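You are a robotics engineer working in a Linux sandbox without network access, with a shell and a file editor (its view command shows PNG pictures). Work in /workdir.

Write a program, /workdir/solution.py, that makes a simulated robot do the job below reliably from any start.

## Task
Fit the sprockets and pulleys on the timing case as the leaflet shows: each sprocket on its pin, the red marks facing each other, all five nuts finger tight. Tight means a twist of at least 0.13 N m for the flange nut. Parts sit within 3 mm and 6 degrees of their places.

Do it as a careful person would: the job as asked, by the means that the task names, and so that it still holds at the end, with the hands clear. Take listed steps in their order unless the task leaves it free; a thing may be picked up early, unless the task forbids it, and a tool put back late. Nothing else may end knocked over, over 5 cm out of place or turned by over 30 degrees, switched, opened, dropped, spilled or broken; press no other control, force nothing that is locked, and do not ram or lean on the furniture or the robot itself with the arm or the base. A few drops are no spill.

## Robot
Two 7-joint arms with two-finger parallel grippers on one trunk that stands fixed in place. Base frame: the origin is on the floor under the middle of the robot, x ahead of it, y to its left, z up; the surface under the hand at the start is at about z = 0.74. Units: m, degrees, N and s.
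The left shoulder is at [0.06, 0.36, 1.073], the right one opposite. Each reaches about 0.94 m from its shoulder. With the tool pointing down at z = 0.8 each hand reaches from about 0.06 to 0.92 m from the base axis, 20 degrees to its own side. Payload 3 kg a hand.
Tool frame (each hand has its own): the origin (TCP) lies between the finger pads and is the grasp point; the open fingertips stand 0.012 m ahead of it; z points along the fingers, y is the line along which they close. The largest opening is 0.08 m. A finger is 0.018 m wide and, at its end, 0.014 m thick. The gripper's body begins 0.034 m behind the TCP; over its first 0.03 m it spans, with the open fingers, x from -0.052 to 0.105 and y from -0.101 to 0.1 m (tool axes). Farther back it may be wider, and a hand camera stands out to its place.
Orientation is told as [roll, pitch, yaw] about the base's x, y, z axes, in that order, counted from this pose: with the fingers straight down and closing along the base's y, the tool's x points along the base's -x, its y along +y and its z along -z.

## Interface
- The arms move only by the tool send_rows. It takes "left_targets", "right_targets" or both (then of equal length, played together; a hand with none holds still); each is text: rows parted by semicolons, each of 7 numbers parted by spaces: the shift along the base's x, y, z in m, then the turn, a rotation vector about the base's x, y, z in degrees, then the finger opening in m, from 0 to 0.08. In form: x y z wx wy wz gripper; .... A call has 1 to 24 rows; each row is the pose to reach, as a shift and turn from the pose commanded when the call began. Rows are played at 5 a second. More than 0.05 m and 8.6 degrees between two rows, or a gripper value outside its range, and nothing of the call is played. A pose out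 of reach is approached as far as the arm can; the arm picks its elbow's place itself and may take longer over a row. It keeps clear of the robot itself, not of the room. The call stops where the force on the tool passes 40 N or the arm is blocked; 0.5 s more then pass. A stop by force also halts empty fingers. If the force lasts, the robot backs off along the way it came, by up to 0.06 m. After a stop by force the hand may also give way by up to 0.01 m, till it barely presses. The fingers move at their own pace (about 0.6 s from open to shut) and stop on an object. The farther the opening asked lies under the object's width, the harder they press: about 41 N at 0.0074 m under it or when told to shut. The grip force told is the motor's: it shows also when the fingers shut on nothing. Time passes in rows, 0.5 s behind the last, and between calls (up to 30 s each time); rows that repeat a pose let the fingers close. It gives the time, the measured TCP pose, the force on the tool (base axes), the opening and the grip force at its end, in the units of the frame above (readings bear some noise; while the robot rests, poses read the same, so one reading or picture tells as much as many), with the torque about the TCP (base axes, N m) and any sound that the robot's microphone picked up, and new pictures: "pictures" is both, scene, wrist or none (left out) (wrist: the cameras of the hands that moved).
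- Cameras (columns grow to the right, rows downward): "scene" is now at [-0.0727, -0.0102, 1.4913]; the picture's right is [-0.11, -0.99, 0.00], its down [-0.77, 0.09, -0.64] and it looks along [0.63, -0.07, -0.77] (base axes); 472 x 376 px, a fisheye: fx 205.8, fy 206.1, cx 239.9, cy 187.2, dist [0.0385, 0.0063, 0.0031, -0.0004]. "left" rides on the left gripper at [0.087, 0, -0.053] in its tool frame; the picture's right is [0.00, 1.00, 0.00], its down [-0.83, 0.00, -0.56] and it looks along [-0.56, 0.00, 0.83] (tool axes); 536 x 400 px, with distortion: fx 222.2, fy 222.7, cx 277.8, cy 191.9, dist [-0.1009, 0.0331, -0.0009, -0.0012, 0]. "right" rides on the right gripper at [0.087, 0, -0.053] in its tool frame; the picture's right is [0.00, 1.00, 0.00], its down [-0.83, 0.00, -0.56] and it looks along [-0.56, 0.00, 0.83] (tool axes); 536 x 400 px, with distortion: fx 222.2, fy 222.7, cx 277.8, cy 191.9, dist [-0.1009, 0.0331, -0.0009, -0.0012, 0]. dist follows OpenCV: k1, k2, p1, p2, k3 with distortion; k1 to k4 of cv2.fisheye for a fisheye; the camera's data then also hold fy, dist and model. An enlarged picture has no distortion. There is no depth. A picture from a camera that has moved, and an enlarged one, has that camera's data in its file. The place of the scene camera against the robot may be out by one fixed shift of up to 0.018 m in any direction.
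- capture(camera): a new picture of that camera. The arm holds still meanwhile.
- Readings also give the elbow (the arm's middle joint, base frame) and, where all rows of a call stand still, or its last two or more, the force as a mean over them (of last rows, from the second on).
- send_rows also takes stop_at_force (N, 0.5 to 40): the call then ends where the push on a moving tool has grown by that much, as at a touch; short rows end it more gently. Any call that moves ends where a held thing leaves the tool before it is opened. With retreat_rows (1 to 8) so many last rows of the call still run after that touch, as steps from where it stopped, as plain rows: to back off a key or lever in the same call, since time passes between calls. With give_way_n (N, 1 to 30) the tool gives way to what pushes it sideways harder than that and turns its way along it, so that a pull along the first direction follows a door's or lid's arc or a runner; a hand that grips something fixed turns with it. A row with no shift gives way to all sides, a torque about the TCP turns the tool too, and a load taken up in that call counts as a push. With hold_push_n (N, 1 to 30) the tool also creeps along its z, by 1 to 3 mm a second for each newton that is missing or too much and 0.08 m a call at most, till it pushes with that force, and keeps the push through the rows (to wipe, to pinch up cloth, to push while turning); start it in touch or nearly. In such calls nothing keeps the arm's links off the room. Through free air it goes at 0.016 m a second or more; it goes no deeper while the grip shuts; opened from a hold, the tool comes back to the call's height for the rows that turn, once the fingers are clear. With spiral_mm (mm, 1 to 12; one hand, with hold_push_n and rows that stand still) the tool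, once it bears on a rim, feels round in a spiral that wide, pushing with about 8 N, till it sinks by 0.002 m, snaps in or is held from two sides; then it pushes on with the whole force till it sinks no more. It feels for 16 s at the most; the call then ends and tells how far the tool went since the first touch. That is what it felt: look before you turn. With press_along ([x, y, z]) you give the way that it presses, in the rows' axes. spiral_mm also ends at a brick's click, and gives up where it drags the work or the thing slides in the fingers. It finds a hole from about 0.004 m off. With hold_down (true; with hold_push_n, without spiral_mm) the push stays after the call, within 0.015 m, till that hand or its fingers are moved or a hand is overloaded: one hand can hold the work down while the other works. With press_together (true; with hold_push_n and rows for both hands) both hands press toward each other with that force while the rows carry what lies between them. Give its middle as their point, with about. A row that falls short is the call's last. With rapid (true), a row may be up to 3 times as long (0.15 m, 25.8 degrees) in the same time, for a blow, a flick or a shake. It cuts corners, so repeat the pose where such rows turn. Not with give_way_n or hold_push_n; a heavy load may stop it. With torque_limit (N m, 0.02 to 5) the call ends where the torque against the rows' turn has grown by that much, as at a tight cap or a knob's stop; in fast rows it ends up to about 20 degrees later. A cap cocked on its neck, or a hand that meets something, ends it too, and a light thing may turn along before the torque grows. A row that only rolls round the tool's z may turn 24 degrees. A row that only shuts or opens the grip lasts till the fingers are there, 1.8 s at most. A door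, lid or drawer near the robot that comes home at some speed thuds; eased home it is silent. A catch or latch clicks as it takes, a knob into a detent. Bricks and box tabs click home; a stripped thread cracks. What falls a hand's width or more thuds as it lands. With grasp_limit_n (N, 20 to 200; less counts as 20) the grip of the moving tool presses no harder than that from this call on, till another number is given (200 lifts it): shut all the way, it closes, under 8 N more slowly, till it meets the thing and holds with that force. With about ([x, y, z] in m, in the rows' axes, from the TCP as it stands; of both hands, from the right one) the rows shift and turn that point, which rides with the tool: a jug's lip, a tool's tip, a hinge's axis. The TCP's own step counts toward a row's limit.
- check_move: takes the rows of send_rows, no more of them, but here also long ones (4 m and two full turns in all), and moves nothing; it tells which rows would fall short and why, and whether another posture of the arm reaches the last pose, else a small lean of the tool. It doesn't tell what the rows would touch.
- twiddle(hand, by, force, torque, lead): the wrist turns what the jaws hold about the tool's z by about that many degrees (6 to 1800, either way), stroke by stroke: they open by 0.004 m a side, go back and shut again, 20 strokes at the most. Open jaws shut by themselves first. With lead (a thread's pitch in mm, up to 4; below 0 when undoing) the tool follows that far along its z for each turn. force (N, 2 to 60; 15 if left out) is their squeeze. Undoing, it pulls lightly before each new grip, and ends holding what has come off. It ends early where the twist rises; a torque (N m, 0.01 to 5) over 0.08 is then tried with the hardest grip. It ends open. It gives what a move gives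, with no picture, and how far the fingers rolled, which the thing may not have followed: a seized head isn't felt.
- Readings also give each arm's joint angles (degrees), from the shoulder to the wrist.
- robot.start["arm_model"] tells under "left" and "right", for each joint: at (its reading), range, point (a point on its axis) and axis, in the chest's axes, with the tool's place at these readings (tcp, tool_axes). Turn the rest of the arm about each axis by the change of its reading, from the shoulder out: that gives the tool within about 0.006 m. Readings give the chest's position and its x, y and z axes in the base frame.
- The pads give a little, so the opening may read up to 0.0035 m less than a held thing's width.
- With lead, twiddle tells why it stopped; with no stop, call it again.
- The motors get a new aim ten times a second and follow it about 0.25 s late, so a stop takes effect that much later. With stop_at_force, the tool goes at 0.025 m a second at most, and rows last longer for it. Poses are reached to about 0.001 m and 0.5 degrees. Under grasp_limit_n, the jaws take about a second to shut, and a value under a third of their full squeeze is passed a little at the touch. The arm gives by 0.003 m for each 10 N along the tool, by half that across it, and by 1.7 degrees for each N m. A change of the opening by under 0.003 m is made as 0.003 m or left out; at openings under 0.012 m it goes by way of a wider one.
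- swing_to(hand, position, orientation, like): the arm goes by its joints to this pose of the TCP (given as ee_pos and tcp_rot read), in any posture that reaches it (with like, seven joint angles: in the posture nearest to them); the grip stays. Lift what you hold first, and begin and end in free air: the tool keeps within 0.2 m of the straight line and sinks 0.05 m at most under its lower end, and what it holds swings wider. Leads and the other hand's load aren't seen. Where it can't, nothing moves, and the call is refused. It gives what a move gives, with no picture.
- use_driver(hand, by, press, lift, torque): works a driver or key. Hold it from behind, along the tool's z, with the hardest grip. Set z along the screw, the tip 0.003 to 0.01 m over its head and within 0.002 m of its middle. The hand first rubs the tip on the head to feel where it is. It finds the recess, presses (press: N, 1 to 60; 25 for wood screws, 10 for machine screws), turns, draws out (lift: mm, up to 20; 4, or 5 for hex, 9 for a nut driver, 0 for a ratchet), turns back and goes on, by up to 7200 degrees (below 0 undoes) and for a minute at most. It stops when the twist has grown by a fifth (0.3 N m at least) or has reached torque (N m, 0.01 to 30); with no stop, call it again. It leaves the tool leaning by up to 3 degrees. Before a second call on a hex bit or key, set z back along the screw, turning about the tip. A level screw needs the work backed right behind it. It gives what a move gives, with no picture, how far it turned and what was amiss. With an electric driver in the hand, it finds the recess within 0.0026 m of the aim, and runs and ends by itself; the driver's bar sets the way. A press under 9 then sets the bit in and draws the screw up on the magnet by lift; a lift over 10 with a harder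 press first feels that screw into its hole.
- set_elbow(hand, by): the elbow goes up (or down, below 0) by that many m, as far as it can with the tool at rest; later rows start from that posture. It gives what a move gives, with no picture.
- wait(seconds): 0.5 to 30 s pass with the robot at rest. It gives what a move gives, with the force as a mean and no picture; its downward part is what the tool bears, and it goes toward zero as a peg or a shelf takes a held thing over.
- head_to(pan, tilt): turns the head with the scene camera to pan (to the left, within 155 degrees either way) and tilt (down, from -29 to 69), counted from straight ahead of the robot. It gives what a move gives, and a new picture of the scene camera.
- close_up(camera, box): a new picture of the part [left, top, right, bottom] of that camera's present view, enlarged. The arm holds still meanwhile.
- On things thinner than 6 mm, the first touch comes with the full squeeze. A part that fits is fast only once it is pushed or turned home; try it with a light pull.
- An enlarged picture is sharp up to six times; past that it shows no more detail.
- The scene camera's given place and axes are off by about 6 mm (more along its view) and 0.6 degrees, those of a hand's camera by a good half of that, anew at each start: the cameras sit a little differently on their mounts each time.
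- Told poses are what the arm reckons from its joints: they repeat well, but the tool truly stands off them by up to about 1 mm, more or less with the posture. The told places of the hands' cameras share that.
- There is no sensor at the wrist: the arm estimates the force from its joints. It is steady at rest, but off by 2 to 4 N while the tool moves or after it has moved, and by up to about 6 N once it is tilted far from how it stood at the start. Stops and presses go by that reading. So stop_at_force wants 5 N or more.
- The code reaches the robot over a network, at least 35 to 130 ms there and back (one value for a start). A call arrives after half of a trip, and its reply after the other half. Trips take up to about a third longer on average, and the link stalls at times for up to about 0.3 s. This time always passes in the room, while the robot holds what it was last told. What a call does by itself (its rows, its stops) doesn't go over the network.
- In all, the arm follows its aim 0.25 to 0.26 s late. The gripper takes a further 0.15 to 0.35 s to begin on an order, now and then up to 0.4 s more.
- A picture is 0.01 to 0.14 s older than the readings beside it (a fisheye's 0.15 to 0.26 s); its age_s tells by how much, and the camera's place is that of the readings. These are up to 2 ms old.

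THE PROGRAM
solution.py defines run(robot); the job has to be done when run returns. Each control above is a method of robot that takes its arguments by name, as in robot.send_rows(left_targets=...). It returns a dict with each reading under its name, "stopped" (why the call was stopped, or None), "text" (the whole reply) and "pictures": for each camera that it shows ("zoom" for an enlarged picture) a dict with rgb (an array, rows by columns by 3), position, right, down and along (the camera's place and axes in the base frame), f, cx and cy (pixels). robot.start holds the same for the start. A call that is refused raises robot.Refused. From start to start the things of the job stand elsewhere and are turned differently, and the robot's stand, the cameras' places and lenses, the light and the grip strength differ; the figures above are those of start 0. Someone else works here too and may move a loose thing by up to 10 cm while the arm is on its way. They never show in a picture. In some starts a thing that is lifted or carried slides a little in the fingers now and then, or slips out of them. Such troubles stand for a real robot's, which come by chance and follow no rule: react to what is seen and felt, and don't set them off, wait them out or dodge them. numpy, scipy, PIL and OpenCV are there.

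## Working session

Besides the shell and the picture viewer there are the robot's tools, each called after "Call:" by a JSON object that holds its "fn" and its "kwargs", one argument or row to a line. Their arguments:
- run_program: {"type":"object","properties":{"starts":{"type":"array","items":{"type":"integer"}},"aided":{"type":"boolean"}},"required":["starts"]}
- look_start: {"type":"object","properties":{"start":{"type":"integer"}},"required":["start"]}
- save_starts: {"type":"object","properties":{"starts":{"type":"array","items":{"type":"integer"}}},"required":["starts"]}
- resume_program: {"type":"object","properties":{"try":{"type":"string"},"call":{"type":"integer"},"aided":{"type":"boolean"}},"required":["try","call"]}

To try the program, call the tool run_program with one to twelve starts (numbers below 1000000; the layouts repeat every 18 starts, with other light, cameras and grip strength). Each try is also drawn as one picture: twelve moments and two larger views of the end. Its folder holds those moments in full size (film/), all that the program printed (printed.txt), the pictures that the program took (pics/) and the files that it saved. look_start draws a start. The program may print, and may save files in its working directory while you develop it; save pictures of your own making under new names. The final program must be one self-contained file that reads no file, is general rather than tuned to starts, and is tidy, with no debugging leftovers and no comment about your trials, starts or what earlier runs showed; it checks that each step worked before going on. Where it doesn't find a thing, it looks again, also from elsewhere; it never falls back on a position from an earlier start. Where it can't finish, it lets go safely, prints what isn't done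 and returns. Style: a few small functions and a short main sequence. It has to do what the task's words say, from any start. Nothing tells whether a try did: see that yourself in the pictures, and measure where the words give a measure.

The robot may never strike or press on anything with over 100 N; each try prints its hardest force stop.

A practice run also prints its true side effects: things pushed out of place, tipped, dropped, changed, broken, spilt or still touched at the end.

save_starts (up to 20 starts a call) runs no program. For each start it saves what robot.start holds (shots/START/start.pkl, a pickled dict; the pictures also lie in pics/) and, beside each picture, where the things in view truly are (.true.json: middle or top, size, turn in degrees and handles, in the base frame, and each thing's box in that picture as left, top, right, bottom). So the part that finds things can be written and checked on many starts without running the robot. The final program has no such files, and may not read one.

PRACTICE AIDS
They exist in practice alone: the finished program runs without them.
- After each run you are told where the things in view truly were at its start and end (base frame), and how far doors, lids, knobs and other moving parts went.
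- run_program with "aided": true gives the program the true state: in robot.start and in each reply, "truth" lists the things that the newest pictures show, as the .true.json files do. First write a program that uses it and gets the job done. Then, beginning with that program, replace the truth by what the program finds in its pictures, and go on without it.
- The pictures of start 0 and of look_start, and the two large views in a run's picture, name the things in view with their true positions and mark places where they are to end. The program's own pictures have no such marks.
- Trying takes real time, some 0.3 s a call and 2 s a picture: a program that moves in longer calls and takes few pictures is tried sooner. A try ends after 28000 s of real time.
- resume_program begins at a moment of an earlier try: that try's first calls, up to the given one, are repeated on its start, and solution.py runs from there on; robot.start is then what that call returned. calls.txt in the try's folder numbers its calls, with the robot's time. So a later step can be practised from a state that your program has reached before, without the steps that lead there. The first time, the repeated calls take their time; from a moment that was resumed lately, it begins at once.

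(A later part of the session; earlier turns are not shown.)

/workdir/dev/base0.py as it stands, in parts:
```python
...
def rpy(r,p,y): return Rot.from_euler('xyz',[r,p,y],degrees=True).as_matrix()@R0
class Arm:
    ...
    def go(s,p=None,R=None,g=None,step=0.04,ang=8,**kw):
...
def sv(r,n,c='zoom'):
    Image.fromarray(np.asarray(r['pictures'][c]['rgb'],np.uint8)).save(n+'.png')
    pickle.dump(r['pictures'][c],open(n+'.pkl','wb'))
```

Call:
{"fn": "run_program", "kwargs": {
  "starts": [0],
  "aided": true
}}

```text
start 0: the program ran to its end; ended at 5 s after 11 calls; force stops 0; side effects: none; picture: runs/004_start0/film.png
truly, at the start (base frame, m): drive pin middle [0.781, 0.14, 0.752], turned 49.0 degrees; cam sprocket middle [0.53, 0.13, 0.755], turned -122.0 degrees; sprocket washer middle [0.718, 0.338, 0.756], turned -86.0 degrees; drive pin middle [0.671, 0.192, 0.752], turned -4.0 degrees; cam sprocket middle [0.846, 0.302, 0.755], turned 172.0 degrees; sprocket washer middle [0.722, 0.283, 0.756], turned -86.0 degrees; crank sprocket middle [0.7, -0.605, 0.753], turned -149.0 degrees; belt guide middle [0.936, -0.398, 0.756], turned -80.0 degrees; idler pulley middle [0.565, -0.293, 0.753], turned 177.0 degrees; tensioner pulley middle [0.812, -0.184, 0.753], turned -157.0 degrees; flange nut middle [0.746, -0.351, 0.746], turned 149.0 degrees; flange nut middle [0.649, -0.434, 0.746], turned -80.0 degrees; flange nut middle [0.765, -0.528, 0.746], turned -156.0 degrees; flange nut middle [0.843, -0.382, 0.746], turned 30.0 degrees; flange nut middle [0.637, -0.347, 0.746], turned -135.0 degrees; pin rack middle [0.65, 0.295, 0.748], turned -90.0 degrees
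truly, at the end (base frame, m): drive pin middle [0.781, 0.14, 0.752], turned 49.0 degrees; cam sprocket middle [0.53, 0.13, 0.755], turned -122.0 degrees; sprocket washer middle [0.718, 0.338, 0.756], turned -86.0 degrees; drive pin middle [0.671, 0.192, 0.752], turned -4.0 degrees; cam sprocket middle [0.846, 0.302, 0.755], turned 172.0 degrees; sprocket washer middle [0.722, 0.283, 0.756], turned -86.0 degrees; crank sprocket middle [0.7, -0.605, 0.753], turned -149.0 degrees; belt guide middle [0.936, -0.398, 0.756], turned -80.0 degrees; idler pulley middle [0.565, -0.293, 0.753], turned 177.0 degrees; tensioner pulley middle [0.812, -0.184, 0.753], turned -157.0 degrees; flange nut middle [0.746, -0.351, 0.746], turned 149.0 degrees; flange nut middle [0.649, -0.434, 0.746], turned -80.0 degrees; flange nut middle [0.765, -0.528, 0.746], turned -156.0 degrees; flange nut middle [0.843, -0.382, 0.746], turned 30.0 degrees; flange nut middle [0.637, -0.347, 0.746], turned -135.0 degrees; timing leaflet middle [0.989, -0.09, 0.873], turned -90.0 degrees
clock: 2.2
left_ee_pos: [0.6999, -0.0797, 1.0201]
left_tcp_rot: [-0.1, -34.9, 0.3]
left_force: [0.6, 0.7, -2.0]
left_torque: [-0.21, 0.24, 0.03]
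left_opening: 0.0799
left_grasp_force: 0.1
left_joint angles: [23.2, 33.3, 16.8, 88.4, -48.5, 39.3, 68.5]
left_elbow: [0.2709, 0.2442, 1.2941]
right_ee_pos: [0.4666, -0.3997, 1.0176]
right_tcp_rot: [0.0, 0.1, 0.0]
right_force: [-1.8, 1.1, 2.0]
right_torque: [-0.07, -0.22, -0.01]
right_opening: 0.0799
right_grasp_force: 0.1
right_joint angles: [-6.2, -20.2, 0.6, 148.5, 0.2, 51.7, -5.8]
right_elbow: [0.029, -0.3561, 1.398]
left joints allow a turn about the tool's z of: [280.0, -100.0]
chest position: [-0.0002, 0.0001, 1.0731]
chest axes: [[1.0, -0.0001, 0.0], [0.0001, 1.0, -0.0002], [0.0, 0.0002, 1.0]]
head pan, tilt: [-6.4, 50.4]
clock: 5.2
left_ee_pos: [0.7137, -0.0584, 0.9715]
left_tcp_rot: [-0.1, 7.1, 0.0]
left_force: [1.0, 1.3, 0.2]
left_torque: [-0.15, 0.1, 0.25]
left_opening: 0.0799
left_grasp_force: 0.1
left_joint angles: [24.3, 66.9, 25.6, 28.4, -19.1, 92.9, 36.1]
left_elbow: [0.337, 0.196, 1.1289]
left hand out of reach, approached as far as the arm can: row 6 (row 6: the arm is stretched; short by 0.004 m and 3.0 degrees)
right_ee_pos: [0.4666, -0.3996, 1.0176]
right_tcp_rot: [0.0, 0.1, 0.1]
right_force: [-1.9, 0.7, 1.6]
right_torque: [-0.05, -0.28, -0.04]
right_opening: 0.0799
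right_grasp_force: 0.0
right_joint angles: [-6.2, -20.2, 0.6, 148.5, 0.2, 51.7, -5.8]
right_elbow: [0.029, -0.3561, 1.398]
left joints allow a turn about the tool's z of: [250.0, -80.0]
chest position: [-0.0003, 0.0, 1.0731]
chest axes: [[1.0, 0.0, 0.0001], [0.0, 1.0, 0.0], [-0.0001, 0.0, 1.0]]
head pan, tilt: [-6.4, 50.4]
```

View /workdir/runs/004_start0/leaf.png

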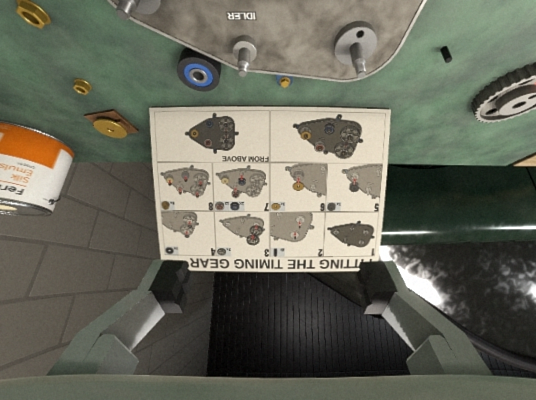

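View /workdir/runs/004_start0/case1.png

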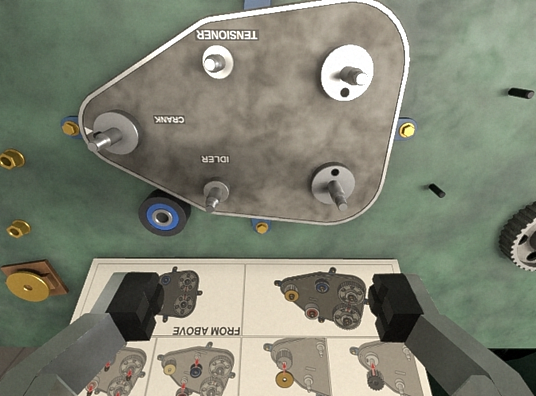

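```bash
cd /workdir; cat dev/base0.py > solution.py; cat >> solution.py <<'E'
def run(robot):
    L=Arm(robot,'left'); Rr=Arm(robot,'right')
    L.go([0.74,-0.08,1.0],rpy(0,-42,0))
    r=robot.capture(camera='left'); sv(r,'leaf','left')
    ps=r['pictures']['left']
    k=0
    for j,y in enumerate([50,110,170,210]):
      for i,x in enumerate([120,195,270,345]):
        r=robot.close_up(camera='left',box=[x,y,x+90,y+70]); sv(r,'leaf%d%d'%(j,i))
E
```

```text
(no output)
```

Call:
{"fn": "run_program", "kwargs": {
  "starts": [0]
}}

```text
start 0: the program ran to its end; ended at 5 s after 18 calls; force stops 0; side effects: none; picture: runs/005_start0/film.png
truly, at the start (base frame, m): drive pin middle [0.781, 0.14, 0.752], turned 49.0 degrees; cam sprocket middle [0.53, 0.13, 0.755], turned -122.0 degrees; sprocket washer middle [0.718, 0.338, 0.756], turned -86.0 degrees; drive pin middle [0.671, 0.192, 0.752], turned -4.0 degrees; cam sprocket middle [0.846, 0.302, 0.755], turned 172.0 degrees; sprocket washer middle [0.722, 0.283, 0.756], turned -86.0 degrees; crank sprocket middle [0.7, -0.605, 0.753], turned -149.0 degrees; belt guide middle [0.936, -0.398, 0.756], turned -80.0 degrees; idler pulley middle [0.565, -0.293, 0.753], turned 177.0 degrees; tensioner pulley middle [0.812, -0.184, 0.753], turned -157.0 degrees; flange nut middle [0.746, -0.351, 0.746], turned 149.0 degrees; flange nut middle [0.649, -0.434, 0.746], turned -80.0 degrees; flange nut middle [0.765, -0.528, 0.746], turned -156.0 degrees; flange nut middle [0.843, -0.382, 0.746], turned 30.0 degrees; flange nut middle [0.637, -0.347, 0.746], turned -135.0 degrees; pin rack middle [0.65, 0.295, 0.748], turned -90.0 degrees
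truly, at the end (base frame, m): drive pin middle [0.781, 0.14, 0.752], turned 49.0 degrees; cam sprocket middle [0.53, 0.13, 0.755], turned -122.0 degrees; drive pin middle [0.671, 0.192, 0.752], turned -4.0 degrees; cam sprocket middle [0.846, 0.302, 0.755], turned 172.0 degrees; crank sprocket middle [0.7, -0.605, 0.753], turned -149.0 degrees; belt guide middle [0.936, -0.398, 0.756], turned -80.0 degrees; idler pulley middle [0.565, -0.293, 0.753], turned 177.0 degrees; tensioner pulley middle [0.812, -0.184, 0.753], turned -157.0 degrees; flange nut middle [0.746, -0.351, 0.746], turned 149.0 degrees; flange nut middle [0.649, -0.434, 0.746], turned -80.0 degrees; flange nut middle [0.765, -0.528, 0.746], turned -156.0 degrees; flange nut middle [0.843, -0.382, 0.746], turned 30.0 degrees; flange nut middle [0.637, -0.347, 0.746], turned -135.0 degrees; timing leaflet middle [0.989, -0.09, 0.873], turned -90.0 degrees
```

```bash
cd /workdir; cat > dev/leaf.py <<'E'
import pickle,glob,numpy as np,cv2
from PIL import Image
# rectify on the leaflet plane
ys=np.arange(0.09,-0.27,-0.0002); zs=np.arange(1.02,0.73,-0.0002)
Y,Z=np.meshgrid(ys,zs); P=np.stack([np.full_like(Y,0.989),Y,Z],-1)
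out=np.zeros(Y.shape+(3,),np.uint8)
for f in sorted(glob.glob('runs/005_start0/leaf??.pkl')):
    p=pickle.load(open(f,'rb')); d=P-p['position']
    z=d@p['along']; u=d@p['right']/z*p['f']+p['cx']; v=d@p['down']/z*p['f']+p['cy']
    im=np.asarray(p['rgb'],np.uint8); m=(u>2)&(v>2)&(u<im.shape[1]-3)&(v<im.shape[0]-3)
    w=cv2.remap(im,u.astype('f4'),v.astype('f4'),cv2.INTER_CUBIC); out[m]=w[m]
Image.fromarray(out).save('pics/leaflet.png'); print(out.shape)
E
python3 dev/leaf.py
```

```text
(1450, 1800, 3)
```

View /workdir/pics/leaflet.png

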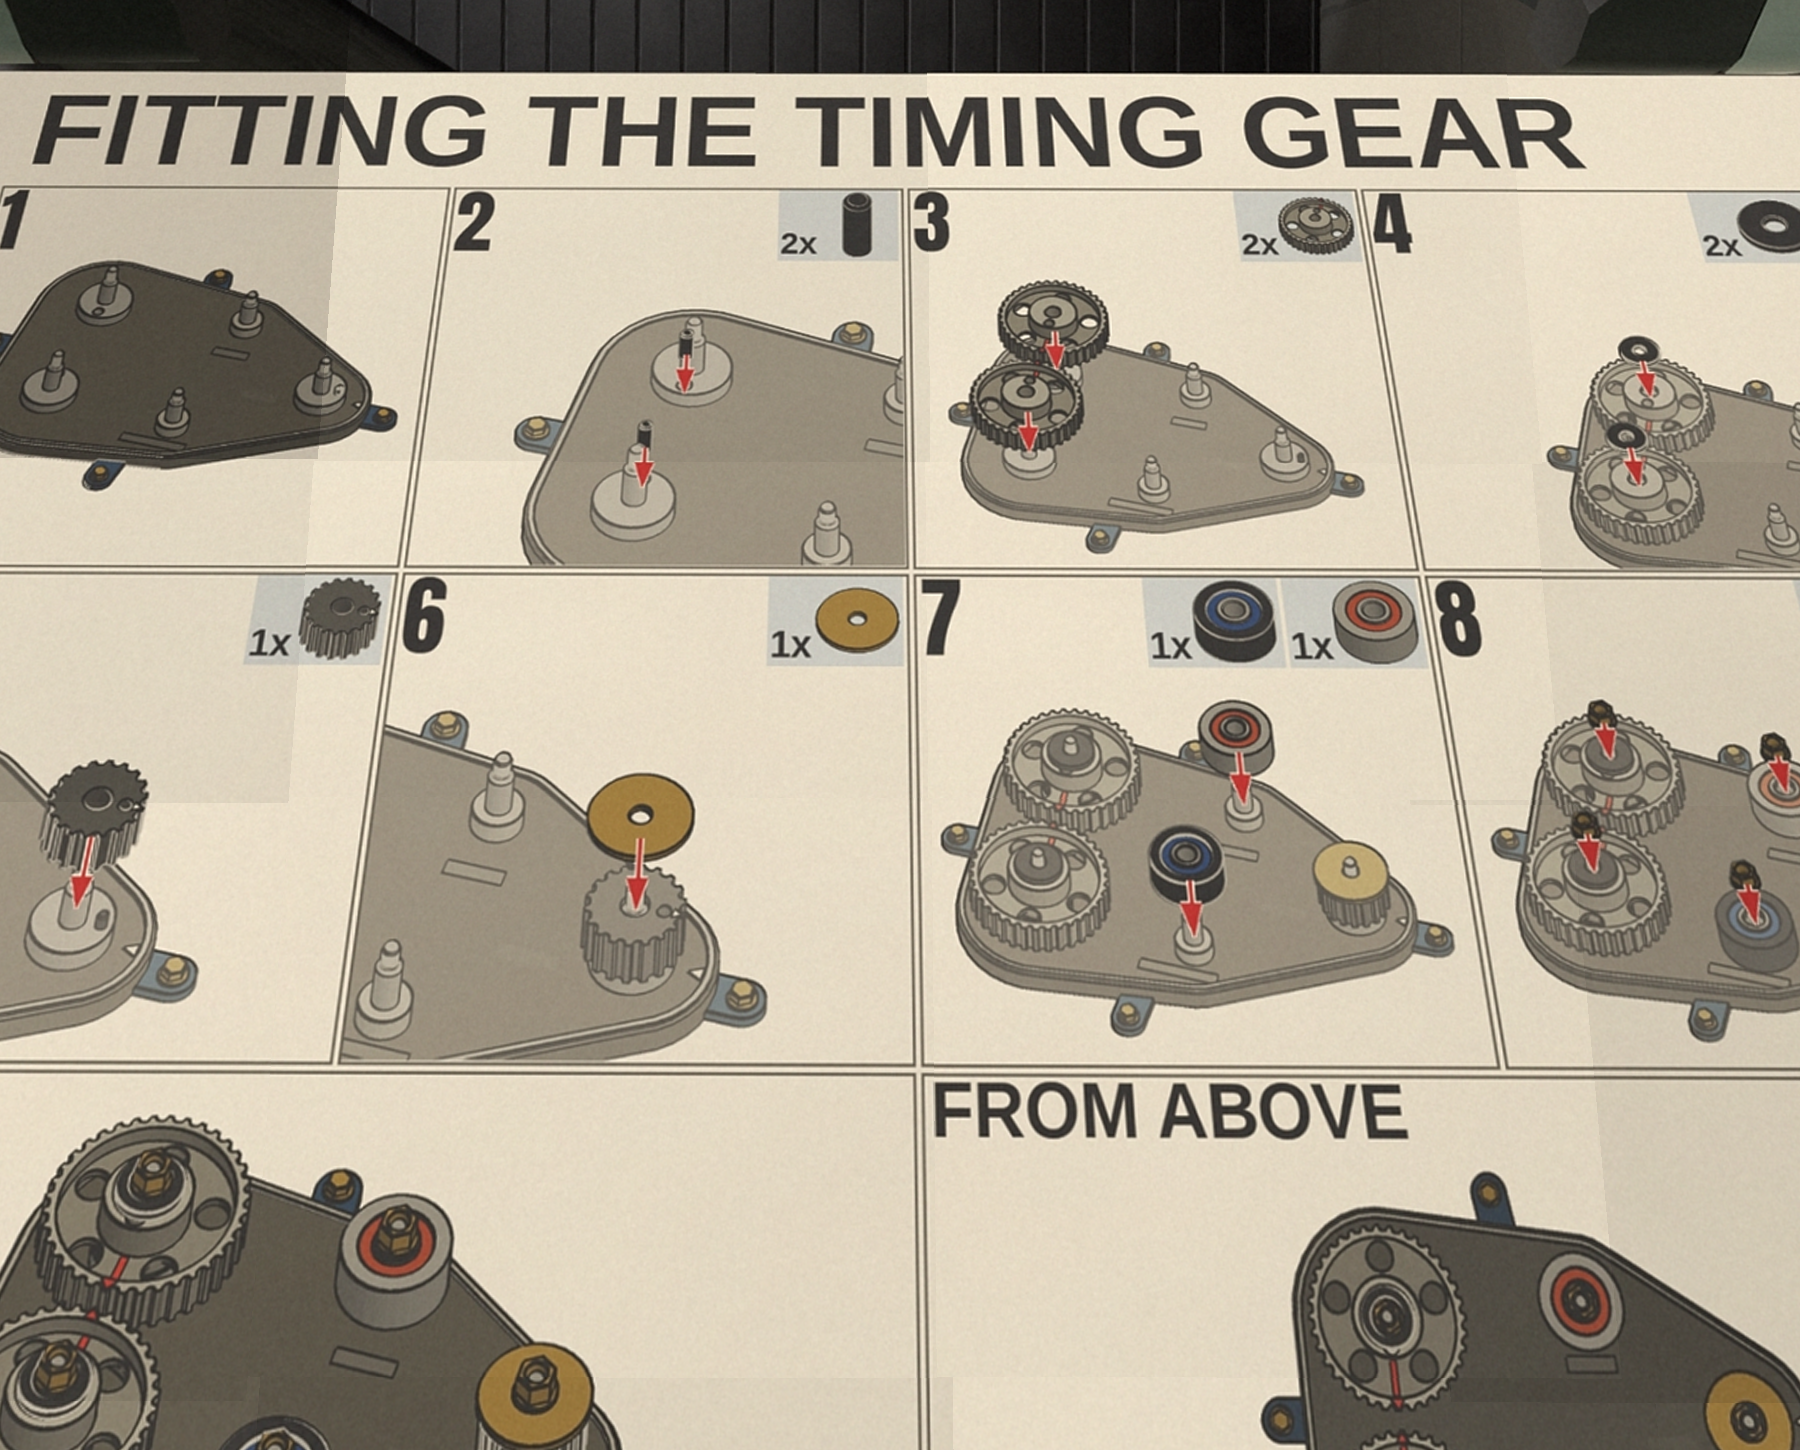

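```bash
cd /workdir; cat > dev/leaf.py <<'E'
import pickle,glob,numpy as np,cv2
from PIL import Image
ys=np.arange(0.13,-0.31,-0.00025); ss=np.arange(0.15,-0.16,-0.00025)
Y,S=np.meshgrid(ys,ss); a=np.radians(20); P=np.stack([0.989+S*np.sin(a),Y,0.873+S*np.cos(a)],-1)
out=np.zeros(Y.shape+(3,),np.uint8)
for f in sorted(glob.glob('runs/005_start0/leaf??.pkl')):
    p=pickle.load(open(f,'rb')); d=P-p['position']
    z=d@p['along']; u=d@p['right']/z*p['f']+p['cx']; v=d@p['down']/z*p['f']+p['cy']
    im=np.asarray(p['rgb'],np.uint8); m=(u>2)&(v>2)&(u<im.shape[1]-3)&(v<im.shape[0]-3)
    w=cv2.remap(im,u.astype('f4'),v.astype('f4'),cv2.INTER_CUBIC); out[m]=w[m]
Image.fromarray(out).save('pics/leaflet.png'); print(out.shape)
E
python3 dev/leaf.py
```

```text
(1240, 1760, 3)
```

View /workdir/pics/leaflet.png

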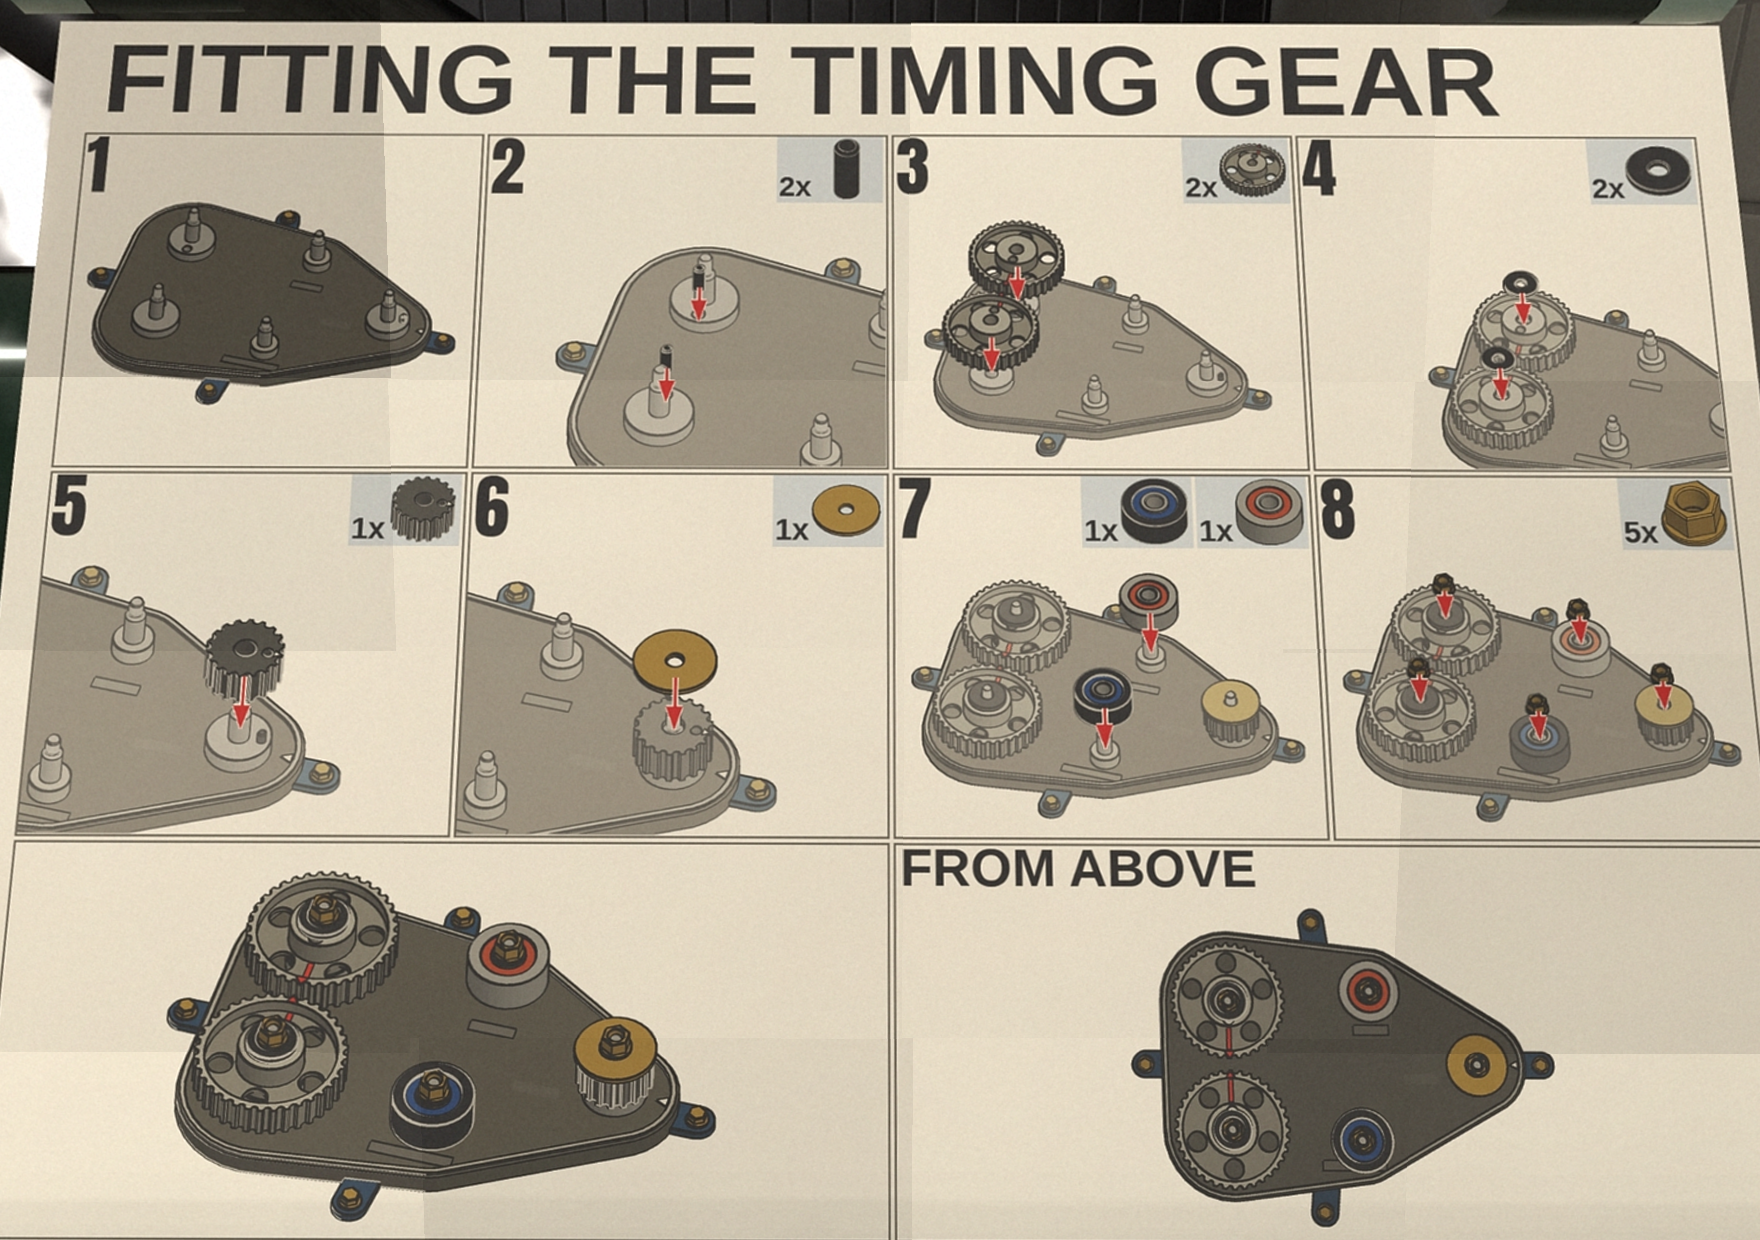

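```bash
cd /workdir; cat > dev/mont.py <<'E'
import pickle,numpy as np,cv2,sys
from PIL import Image
rows=[]
for s in range(int(sys.argv[1]),int(sys.argv[2])):
    d=pickle.load(open(f'shots/{s}/start.pkl','rb'))
    P=d['pictures']
    sc=cv2.resize(P['scene']['rgb'][60:260,100:380],(560,400),interpolation=cv2.INTER_CUBIC)
    im=np.hstack([sc,P['left']['rgb'][::-1,::-1],P['right']['rgb'][::-1,::-1]]).copy()
    cv2.putText(im,str(s),(5,30),0,1,(255,255,0),2)
    rows.append(im)
Image.fromarray(np.vstack(rows)).save('pics/m%s.png'%sys.argv[1])
E
python3 dev/mont.py 1 5; python3 dev/mont.py 5 9; python3 dev/mont.py 9 13
python3 - <<'E'
import json,glob,pickle
import numpy as np
for s in range(18):
    d=pickle.load(open(f'shots/{s}/start.pkl','rb'))
    names=set()
    T={}
    for c in ['left','right','scene']:
        for x in json.load(open(f'shots/{s}/pics/000_{c}.true.json'))['things']:
            T[(x['name'],tuple(x['centre']))]=x
    print(s,d['left_ee_pos'],d['right_ee_pos'],d['chest position'],[(k,v['size'],v['tilt'],v['yaw']) for k,v in T.items() if k[0] not in ('flange nut','cam sprocket','sprocket washer','crank sprocket','idler pulley','tensioner pulley','belt guide') and not (k[0]=='drive pin' and v['tilt']==0)])
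    print('   ',d['pictures']['left']['f'],d['pictures']['left']['dist'],d['pictures']['left']['rgb'].shape,d['pictures']['scene']['f'])
E
```

```text
0 [0.4798, 0.0741, 1.0511] [0.4666, -0.3998, 1.0176] [-0.0002, 0.0, 1.0731] [(('pin rack', (0.65, 0.295, 0.748)), [0.088, 0.052, 0.016], 0, -90.0)]
    222.2 [-0.1009  0.0331 -0.0009 -0.0012  0.    ] (400, 536, 3) 205.8
1 [0.6215, 0.2005, 1.0142] [0.6022, -0.245, 1.0529] [0.0, 0.0001, 1.073] [(('pin rack', (0.55, 0.345, 0.748)), [0.088, 0.052, 0.016], 0, -90.0)]
    222.2 [-0.1009  0.0331 -0.0009 -0.0012  0.    ] (400, 536, 3) 205.8
2 [0.5366, 0.2616, 1.1168] [0.5459, -0.244, 1.0728] [0.0001, 0.0, 1.0731] [(('pin rack', (0.55, 0.395, 0.748)), [0.088, 0.052, 0.016], 0, -90.0)]
    222.2 [-0.1009  0.0331 -0.0009 -0.0012  0.    ] (400, 536, 3) 205.8
3 [0.4997, 0.2993, 1.0792] [0.4807, -0.186, 1.0372] [0.0001, 0.0, 1.073] [(('pin rack', (0.55, 0.495, 0.748)), [0.088, 0.052, 0.016], 0, -90.0)]
    222.2 [-0.1009  0.0331 -0.0009 -0.0012  0.    ] (400, 536, 3) 205.8
4 [0.6011, 0.1549, 1.1098] [0.3496, -0.6636, 1.0064] [-0.0001, 0.0001, 1.0731] [(('pin rack', (0.6, 0.345, 0.748)), [0.088, 0.052, 0.016], 0, -90.0)]
    222.2 [-0.1009  0.0331 -0.0009 -0.0012  0.    ] (400, 536, 3) 205.8
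5 [0.5571, 0.1144, 1.0124] [0.5623, -0.3838, 1.0582] [-0.0002, -0.0001, 1.0728] [(('guide rest', (0.706, -0.422, 0.747)), [0.068, 0.064, 0.014], 0, -118.0)]
    222.2 [-0.1009  0.0331 -0.0009 -0.0012  0.    ] (400, 536, 3) 205.8
6 [0.631, 0.2236, 1.0188] [0.6084, -0.305, 1.0641] [0.0001, 0.0002, 1.0728] [(('drive pin', (0.688, 0.13, 0.744)), [0.008, 0.008, 0.024], 90, 93.0), (('pin rack', (0.6, 0.345, 0.748)), [0.088, 0.052, 0.016], 0, -90.0), (('washer rest', (0.685, 0.357, 0.747)), [0.104, 0.048, 0.014], 0, -92.0)]
    222.2 [-0.1009  0.0331 -0.0009 -0.0012  0.    ] (400, 536, 3) 205.8
7 [0.6531, 0.1568, 1.103] [0.485, -0.347, 1.0295] [0.0001, 0.0001, 1.0728] [(('guide rest', (0.713, -0.273, 0.747)), [0.068, 0.064, 0.014], 0, -105.0)]
    222.2 [-0.1009  0.0331 -0.0009 -0.0012  0.    ] (400, 536, 3) 205.8
8 [0.6024, 0.1628, 1.0904] [0.4727, -0.2626, 1.0539] [-0.0, -0.0002, 1.0733] [(('guide rest', (0.676, -0.288, 0.747)), [0.068, 0.064, 0.014], 0, -102.0)]
    222.2 [-0.1009  0.0331 -0.0009 -0.0012  0.    ] (400, 536, 3) 205.8
9 [0.5886, 0.3509, 1.0783] [0.4793, -0.0723, 1.0172] [-0.0001, -0.0, 1.073] [(('pin rack', (0.55, 0.445, 0.748)), [0.088, 0.052, 0.016], 0, -90.0)]
    222.2 [-0.1009  0.0331 -0.0009 -0.0012  0.    ] (400, 536, 3) 205.8
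10 [0.5866, 0.3435, 1.0181] [0.6236, -0.2017, 1.0245] [-0.0, -0.0, 1.073] [(('pin rack', (0.6, 0.445, 0.748)), [0.088, 0.052, 0.016], 0, -90.0), (('guide rest', (0.744, -0.279, 0.747)), [0.068, 0.064, 0.014], 0, -122.0)]
    222.2 [-0.1009  0.0331 -0.0009 -0.0012  0.    ] (400, 536, 3) 205.8
11 [0.5405, 0.2256, 1.0766] [0.5146, -0.2116, 1.0098] [0.0001, 0.0001, 1.0729] [(('guide rest', (0.715, -0.25, 0.747)), [0.068, 0.064, 0.014], 0, -102.0)]
    222.2 [-0.1009  0.0331 -0.0009 -0.0012  0.    ] (400, 536, 3) 205.8
12 [0.6191, 0.1032, 1.0425] [0.5919, -0.3385, 1.0253] [-0.0001, 0.0, 1.0731] [(('pin rack', (0.6, 0.245, 0.748)), [0.088, 0.052, 0.016], 0, -90.0)]
    222.2 [-0.1009  0.0331 -0.0009 -0.0012  0.    ] (400, 536, 3) 205.8
13 [0.6015, 0.1856, 1.0205] [0.5603, -0.215, 1.0245] [0.0001, 0.0, 1.0731] [(('washer rest', (0.682, 0.374, 0.747)), [0.104, 0.048, 0.014], 0, -87.0)]
    222.2 [-0.1009  0.0331 -0.0009 -0.0012  0.    ] (400, 536, 3) 205.8
14 [0.5832, 0.1879, 1.07] [0.5638, -0.3, 1.1028] [-0.0, 0.0, 1.0729] [(('pin rack', (0.6, 0.445, 0.748)), [0.088, 0.052, 0.016], 0, -90.0)]
    222.2 [-0.1009  0.0331 -0.0009 -0.0012  0.    ] (400, 536, 3) 205.8
15 [0.6502, 0.1929, 1.0821] [0.4829, -0.3631, 1.0976] [-0.0001, 0.0001, 1.0729] [(('pin rack', (0.6, 0.345, 0.748)), [0.088, 0.052, 0.016], 0, -90.0)]
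    222.2 [-0.1009  0.0331 -0.0009 -0.0012  0.    ] (400, 536, 3) 205.8
16 [0.4619, 0.288, 1.0265] [0.5592, -0.1667, 1.1087] [0.0003, 0.0002, 1.073] [(('pin rack', (0.6, 0.445, 0.748)), [0.088, 0.052, 0.016], 0, -90.0)]
    222.2 [-0.1009  0.0331 -0.0009 -0.0012  0.    ] (400, 536, 3) 205.8
17 [0.6355, 0.2054, 1.0248] [0.5852, -0.3246, 1.0387] [-0.0001, 0.0, 1.0731] [(('guide rest', (0.729, -0.386, 0.747)), [0.068, 0.064, 0.014], 0, -95.0)]
    222.2 [-0.1009  0.0331 -0.0009 -0.0012  0.    ] (400, 536, 3) 205.8
```

View /workdir/pics/m5.png

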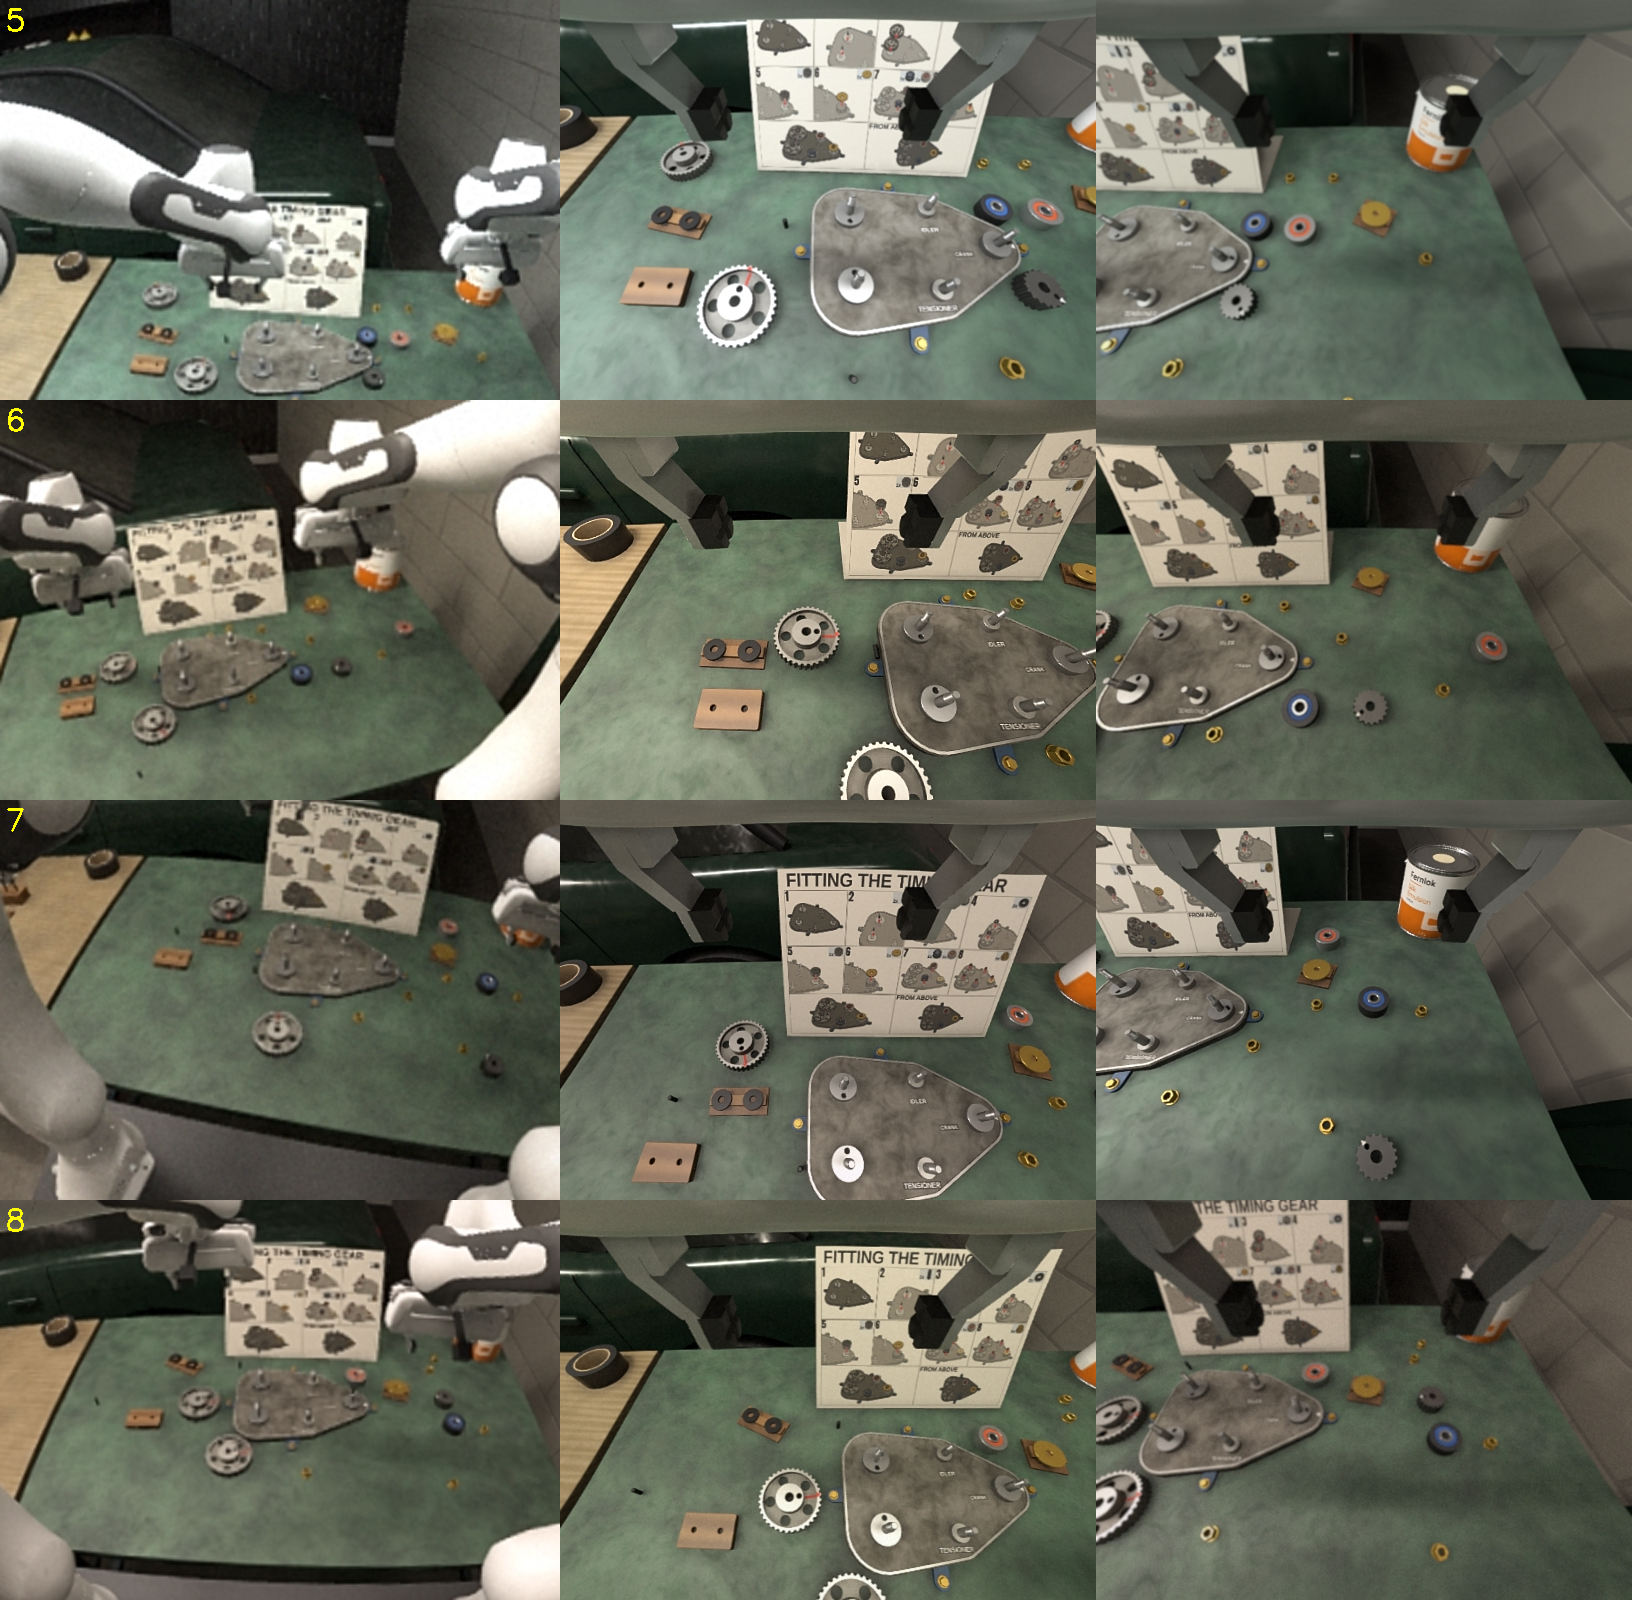

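Call:
{"fn": "save_starts", "kwargs": {
  "starts": [18,19,20,21,22,23,24,25,26,27,28,29,30,31,32,33,34,35,42,60]
}}

```text
shots/18: start.pkl, pics/000_scene.true.json, pics/000_right.true.json, pics/000_left.true.json
shots/19: start.pkl, pics/000_scene.true.json, pics/000_right.true.json, pics/000_left.true.json
shots/20: start.pkl, pics/000_scene.true.json, pics/000_right.true.json, pics/000_left.true.json
shots/21: start.pkl, pics/000_scene.true.json, pics/000_right.true.json, pics/000_left.true.json
shots/22: start.pkl, pics/000_scene.true.json, pics/000_right.true.json, pics/000_left.true.json
shots/23: start.pkl, pics/000_scene.true.json, pics/000_right.true.json, pics/000_left.true.json
shots/24: start.pkl, pics/000_scene.true.json, pics/000_right.true.json, pics/000_left.true.json
shots/25: start.pkl, pics/000_scene.true.json, pics/000_right.true.json, pics/000_left.true.json
shots/26: start.pkl, pics/000_scene.true.json, pics/000_right.true.json, pics/000_left.true.json
shots/27: start.pkl, pics/000_scene.true.json, pics/000_right.true.json, pics/000_left.true.json
shots/28: start.pkl, pics/000_scene.true.json, pics/000_right.true.json, pics/000_left.true.json
shots/29: start.pkl, pics/000_scene.true.json, pics/000_right.true.json, pics/000_left.true.json
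shots/30: start.pkl, pics/000_scene.true.json, pics/000_right.true.json, pics/000_left.true.json
shots/31: start.pkl, pics/000_scene.true.json, pics/000_right.true.json, pics/000_left.true.json
shots/32: start.pkl, pics/000_scene.true.json, pics/000_right.true.json, pics/000_left.true.json
shots/33: start.pkl, pics/000_scene.true.json, pics/000_right.true.json, pics/000_left.true.json
shots/34: start.pkl, pics/000_scene.true.json, pics/000_right.true.json, pics/000_left.true.json
shots/35: start.pkl, pics/000_scene.true.json, pics/000_right.true.json, pics/000_left.true.json
shots/42: start.pkl, pics/000_scene.true.json, pics/000_right.true.json, pics/000_left.true.json
shots/60: start.pkl, pics/000_scene.true.json, pics/000_right.true.json, pics/000_left.true.json
```

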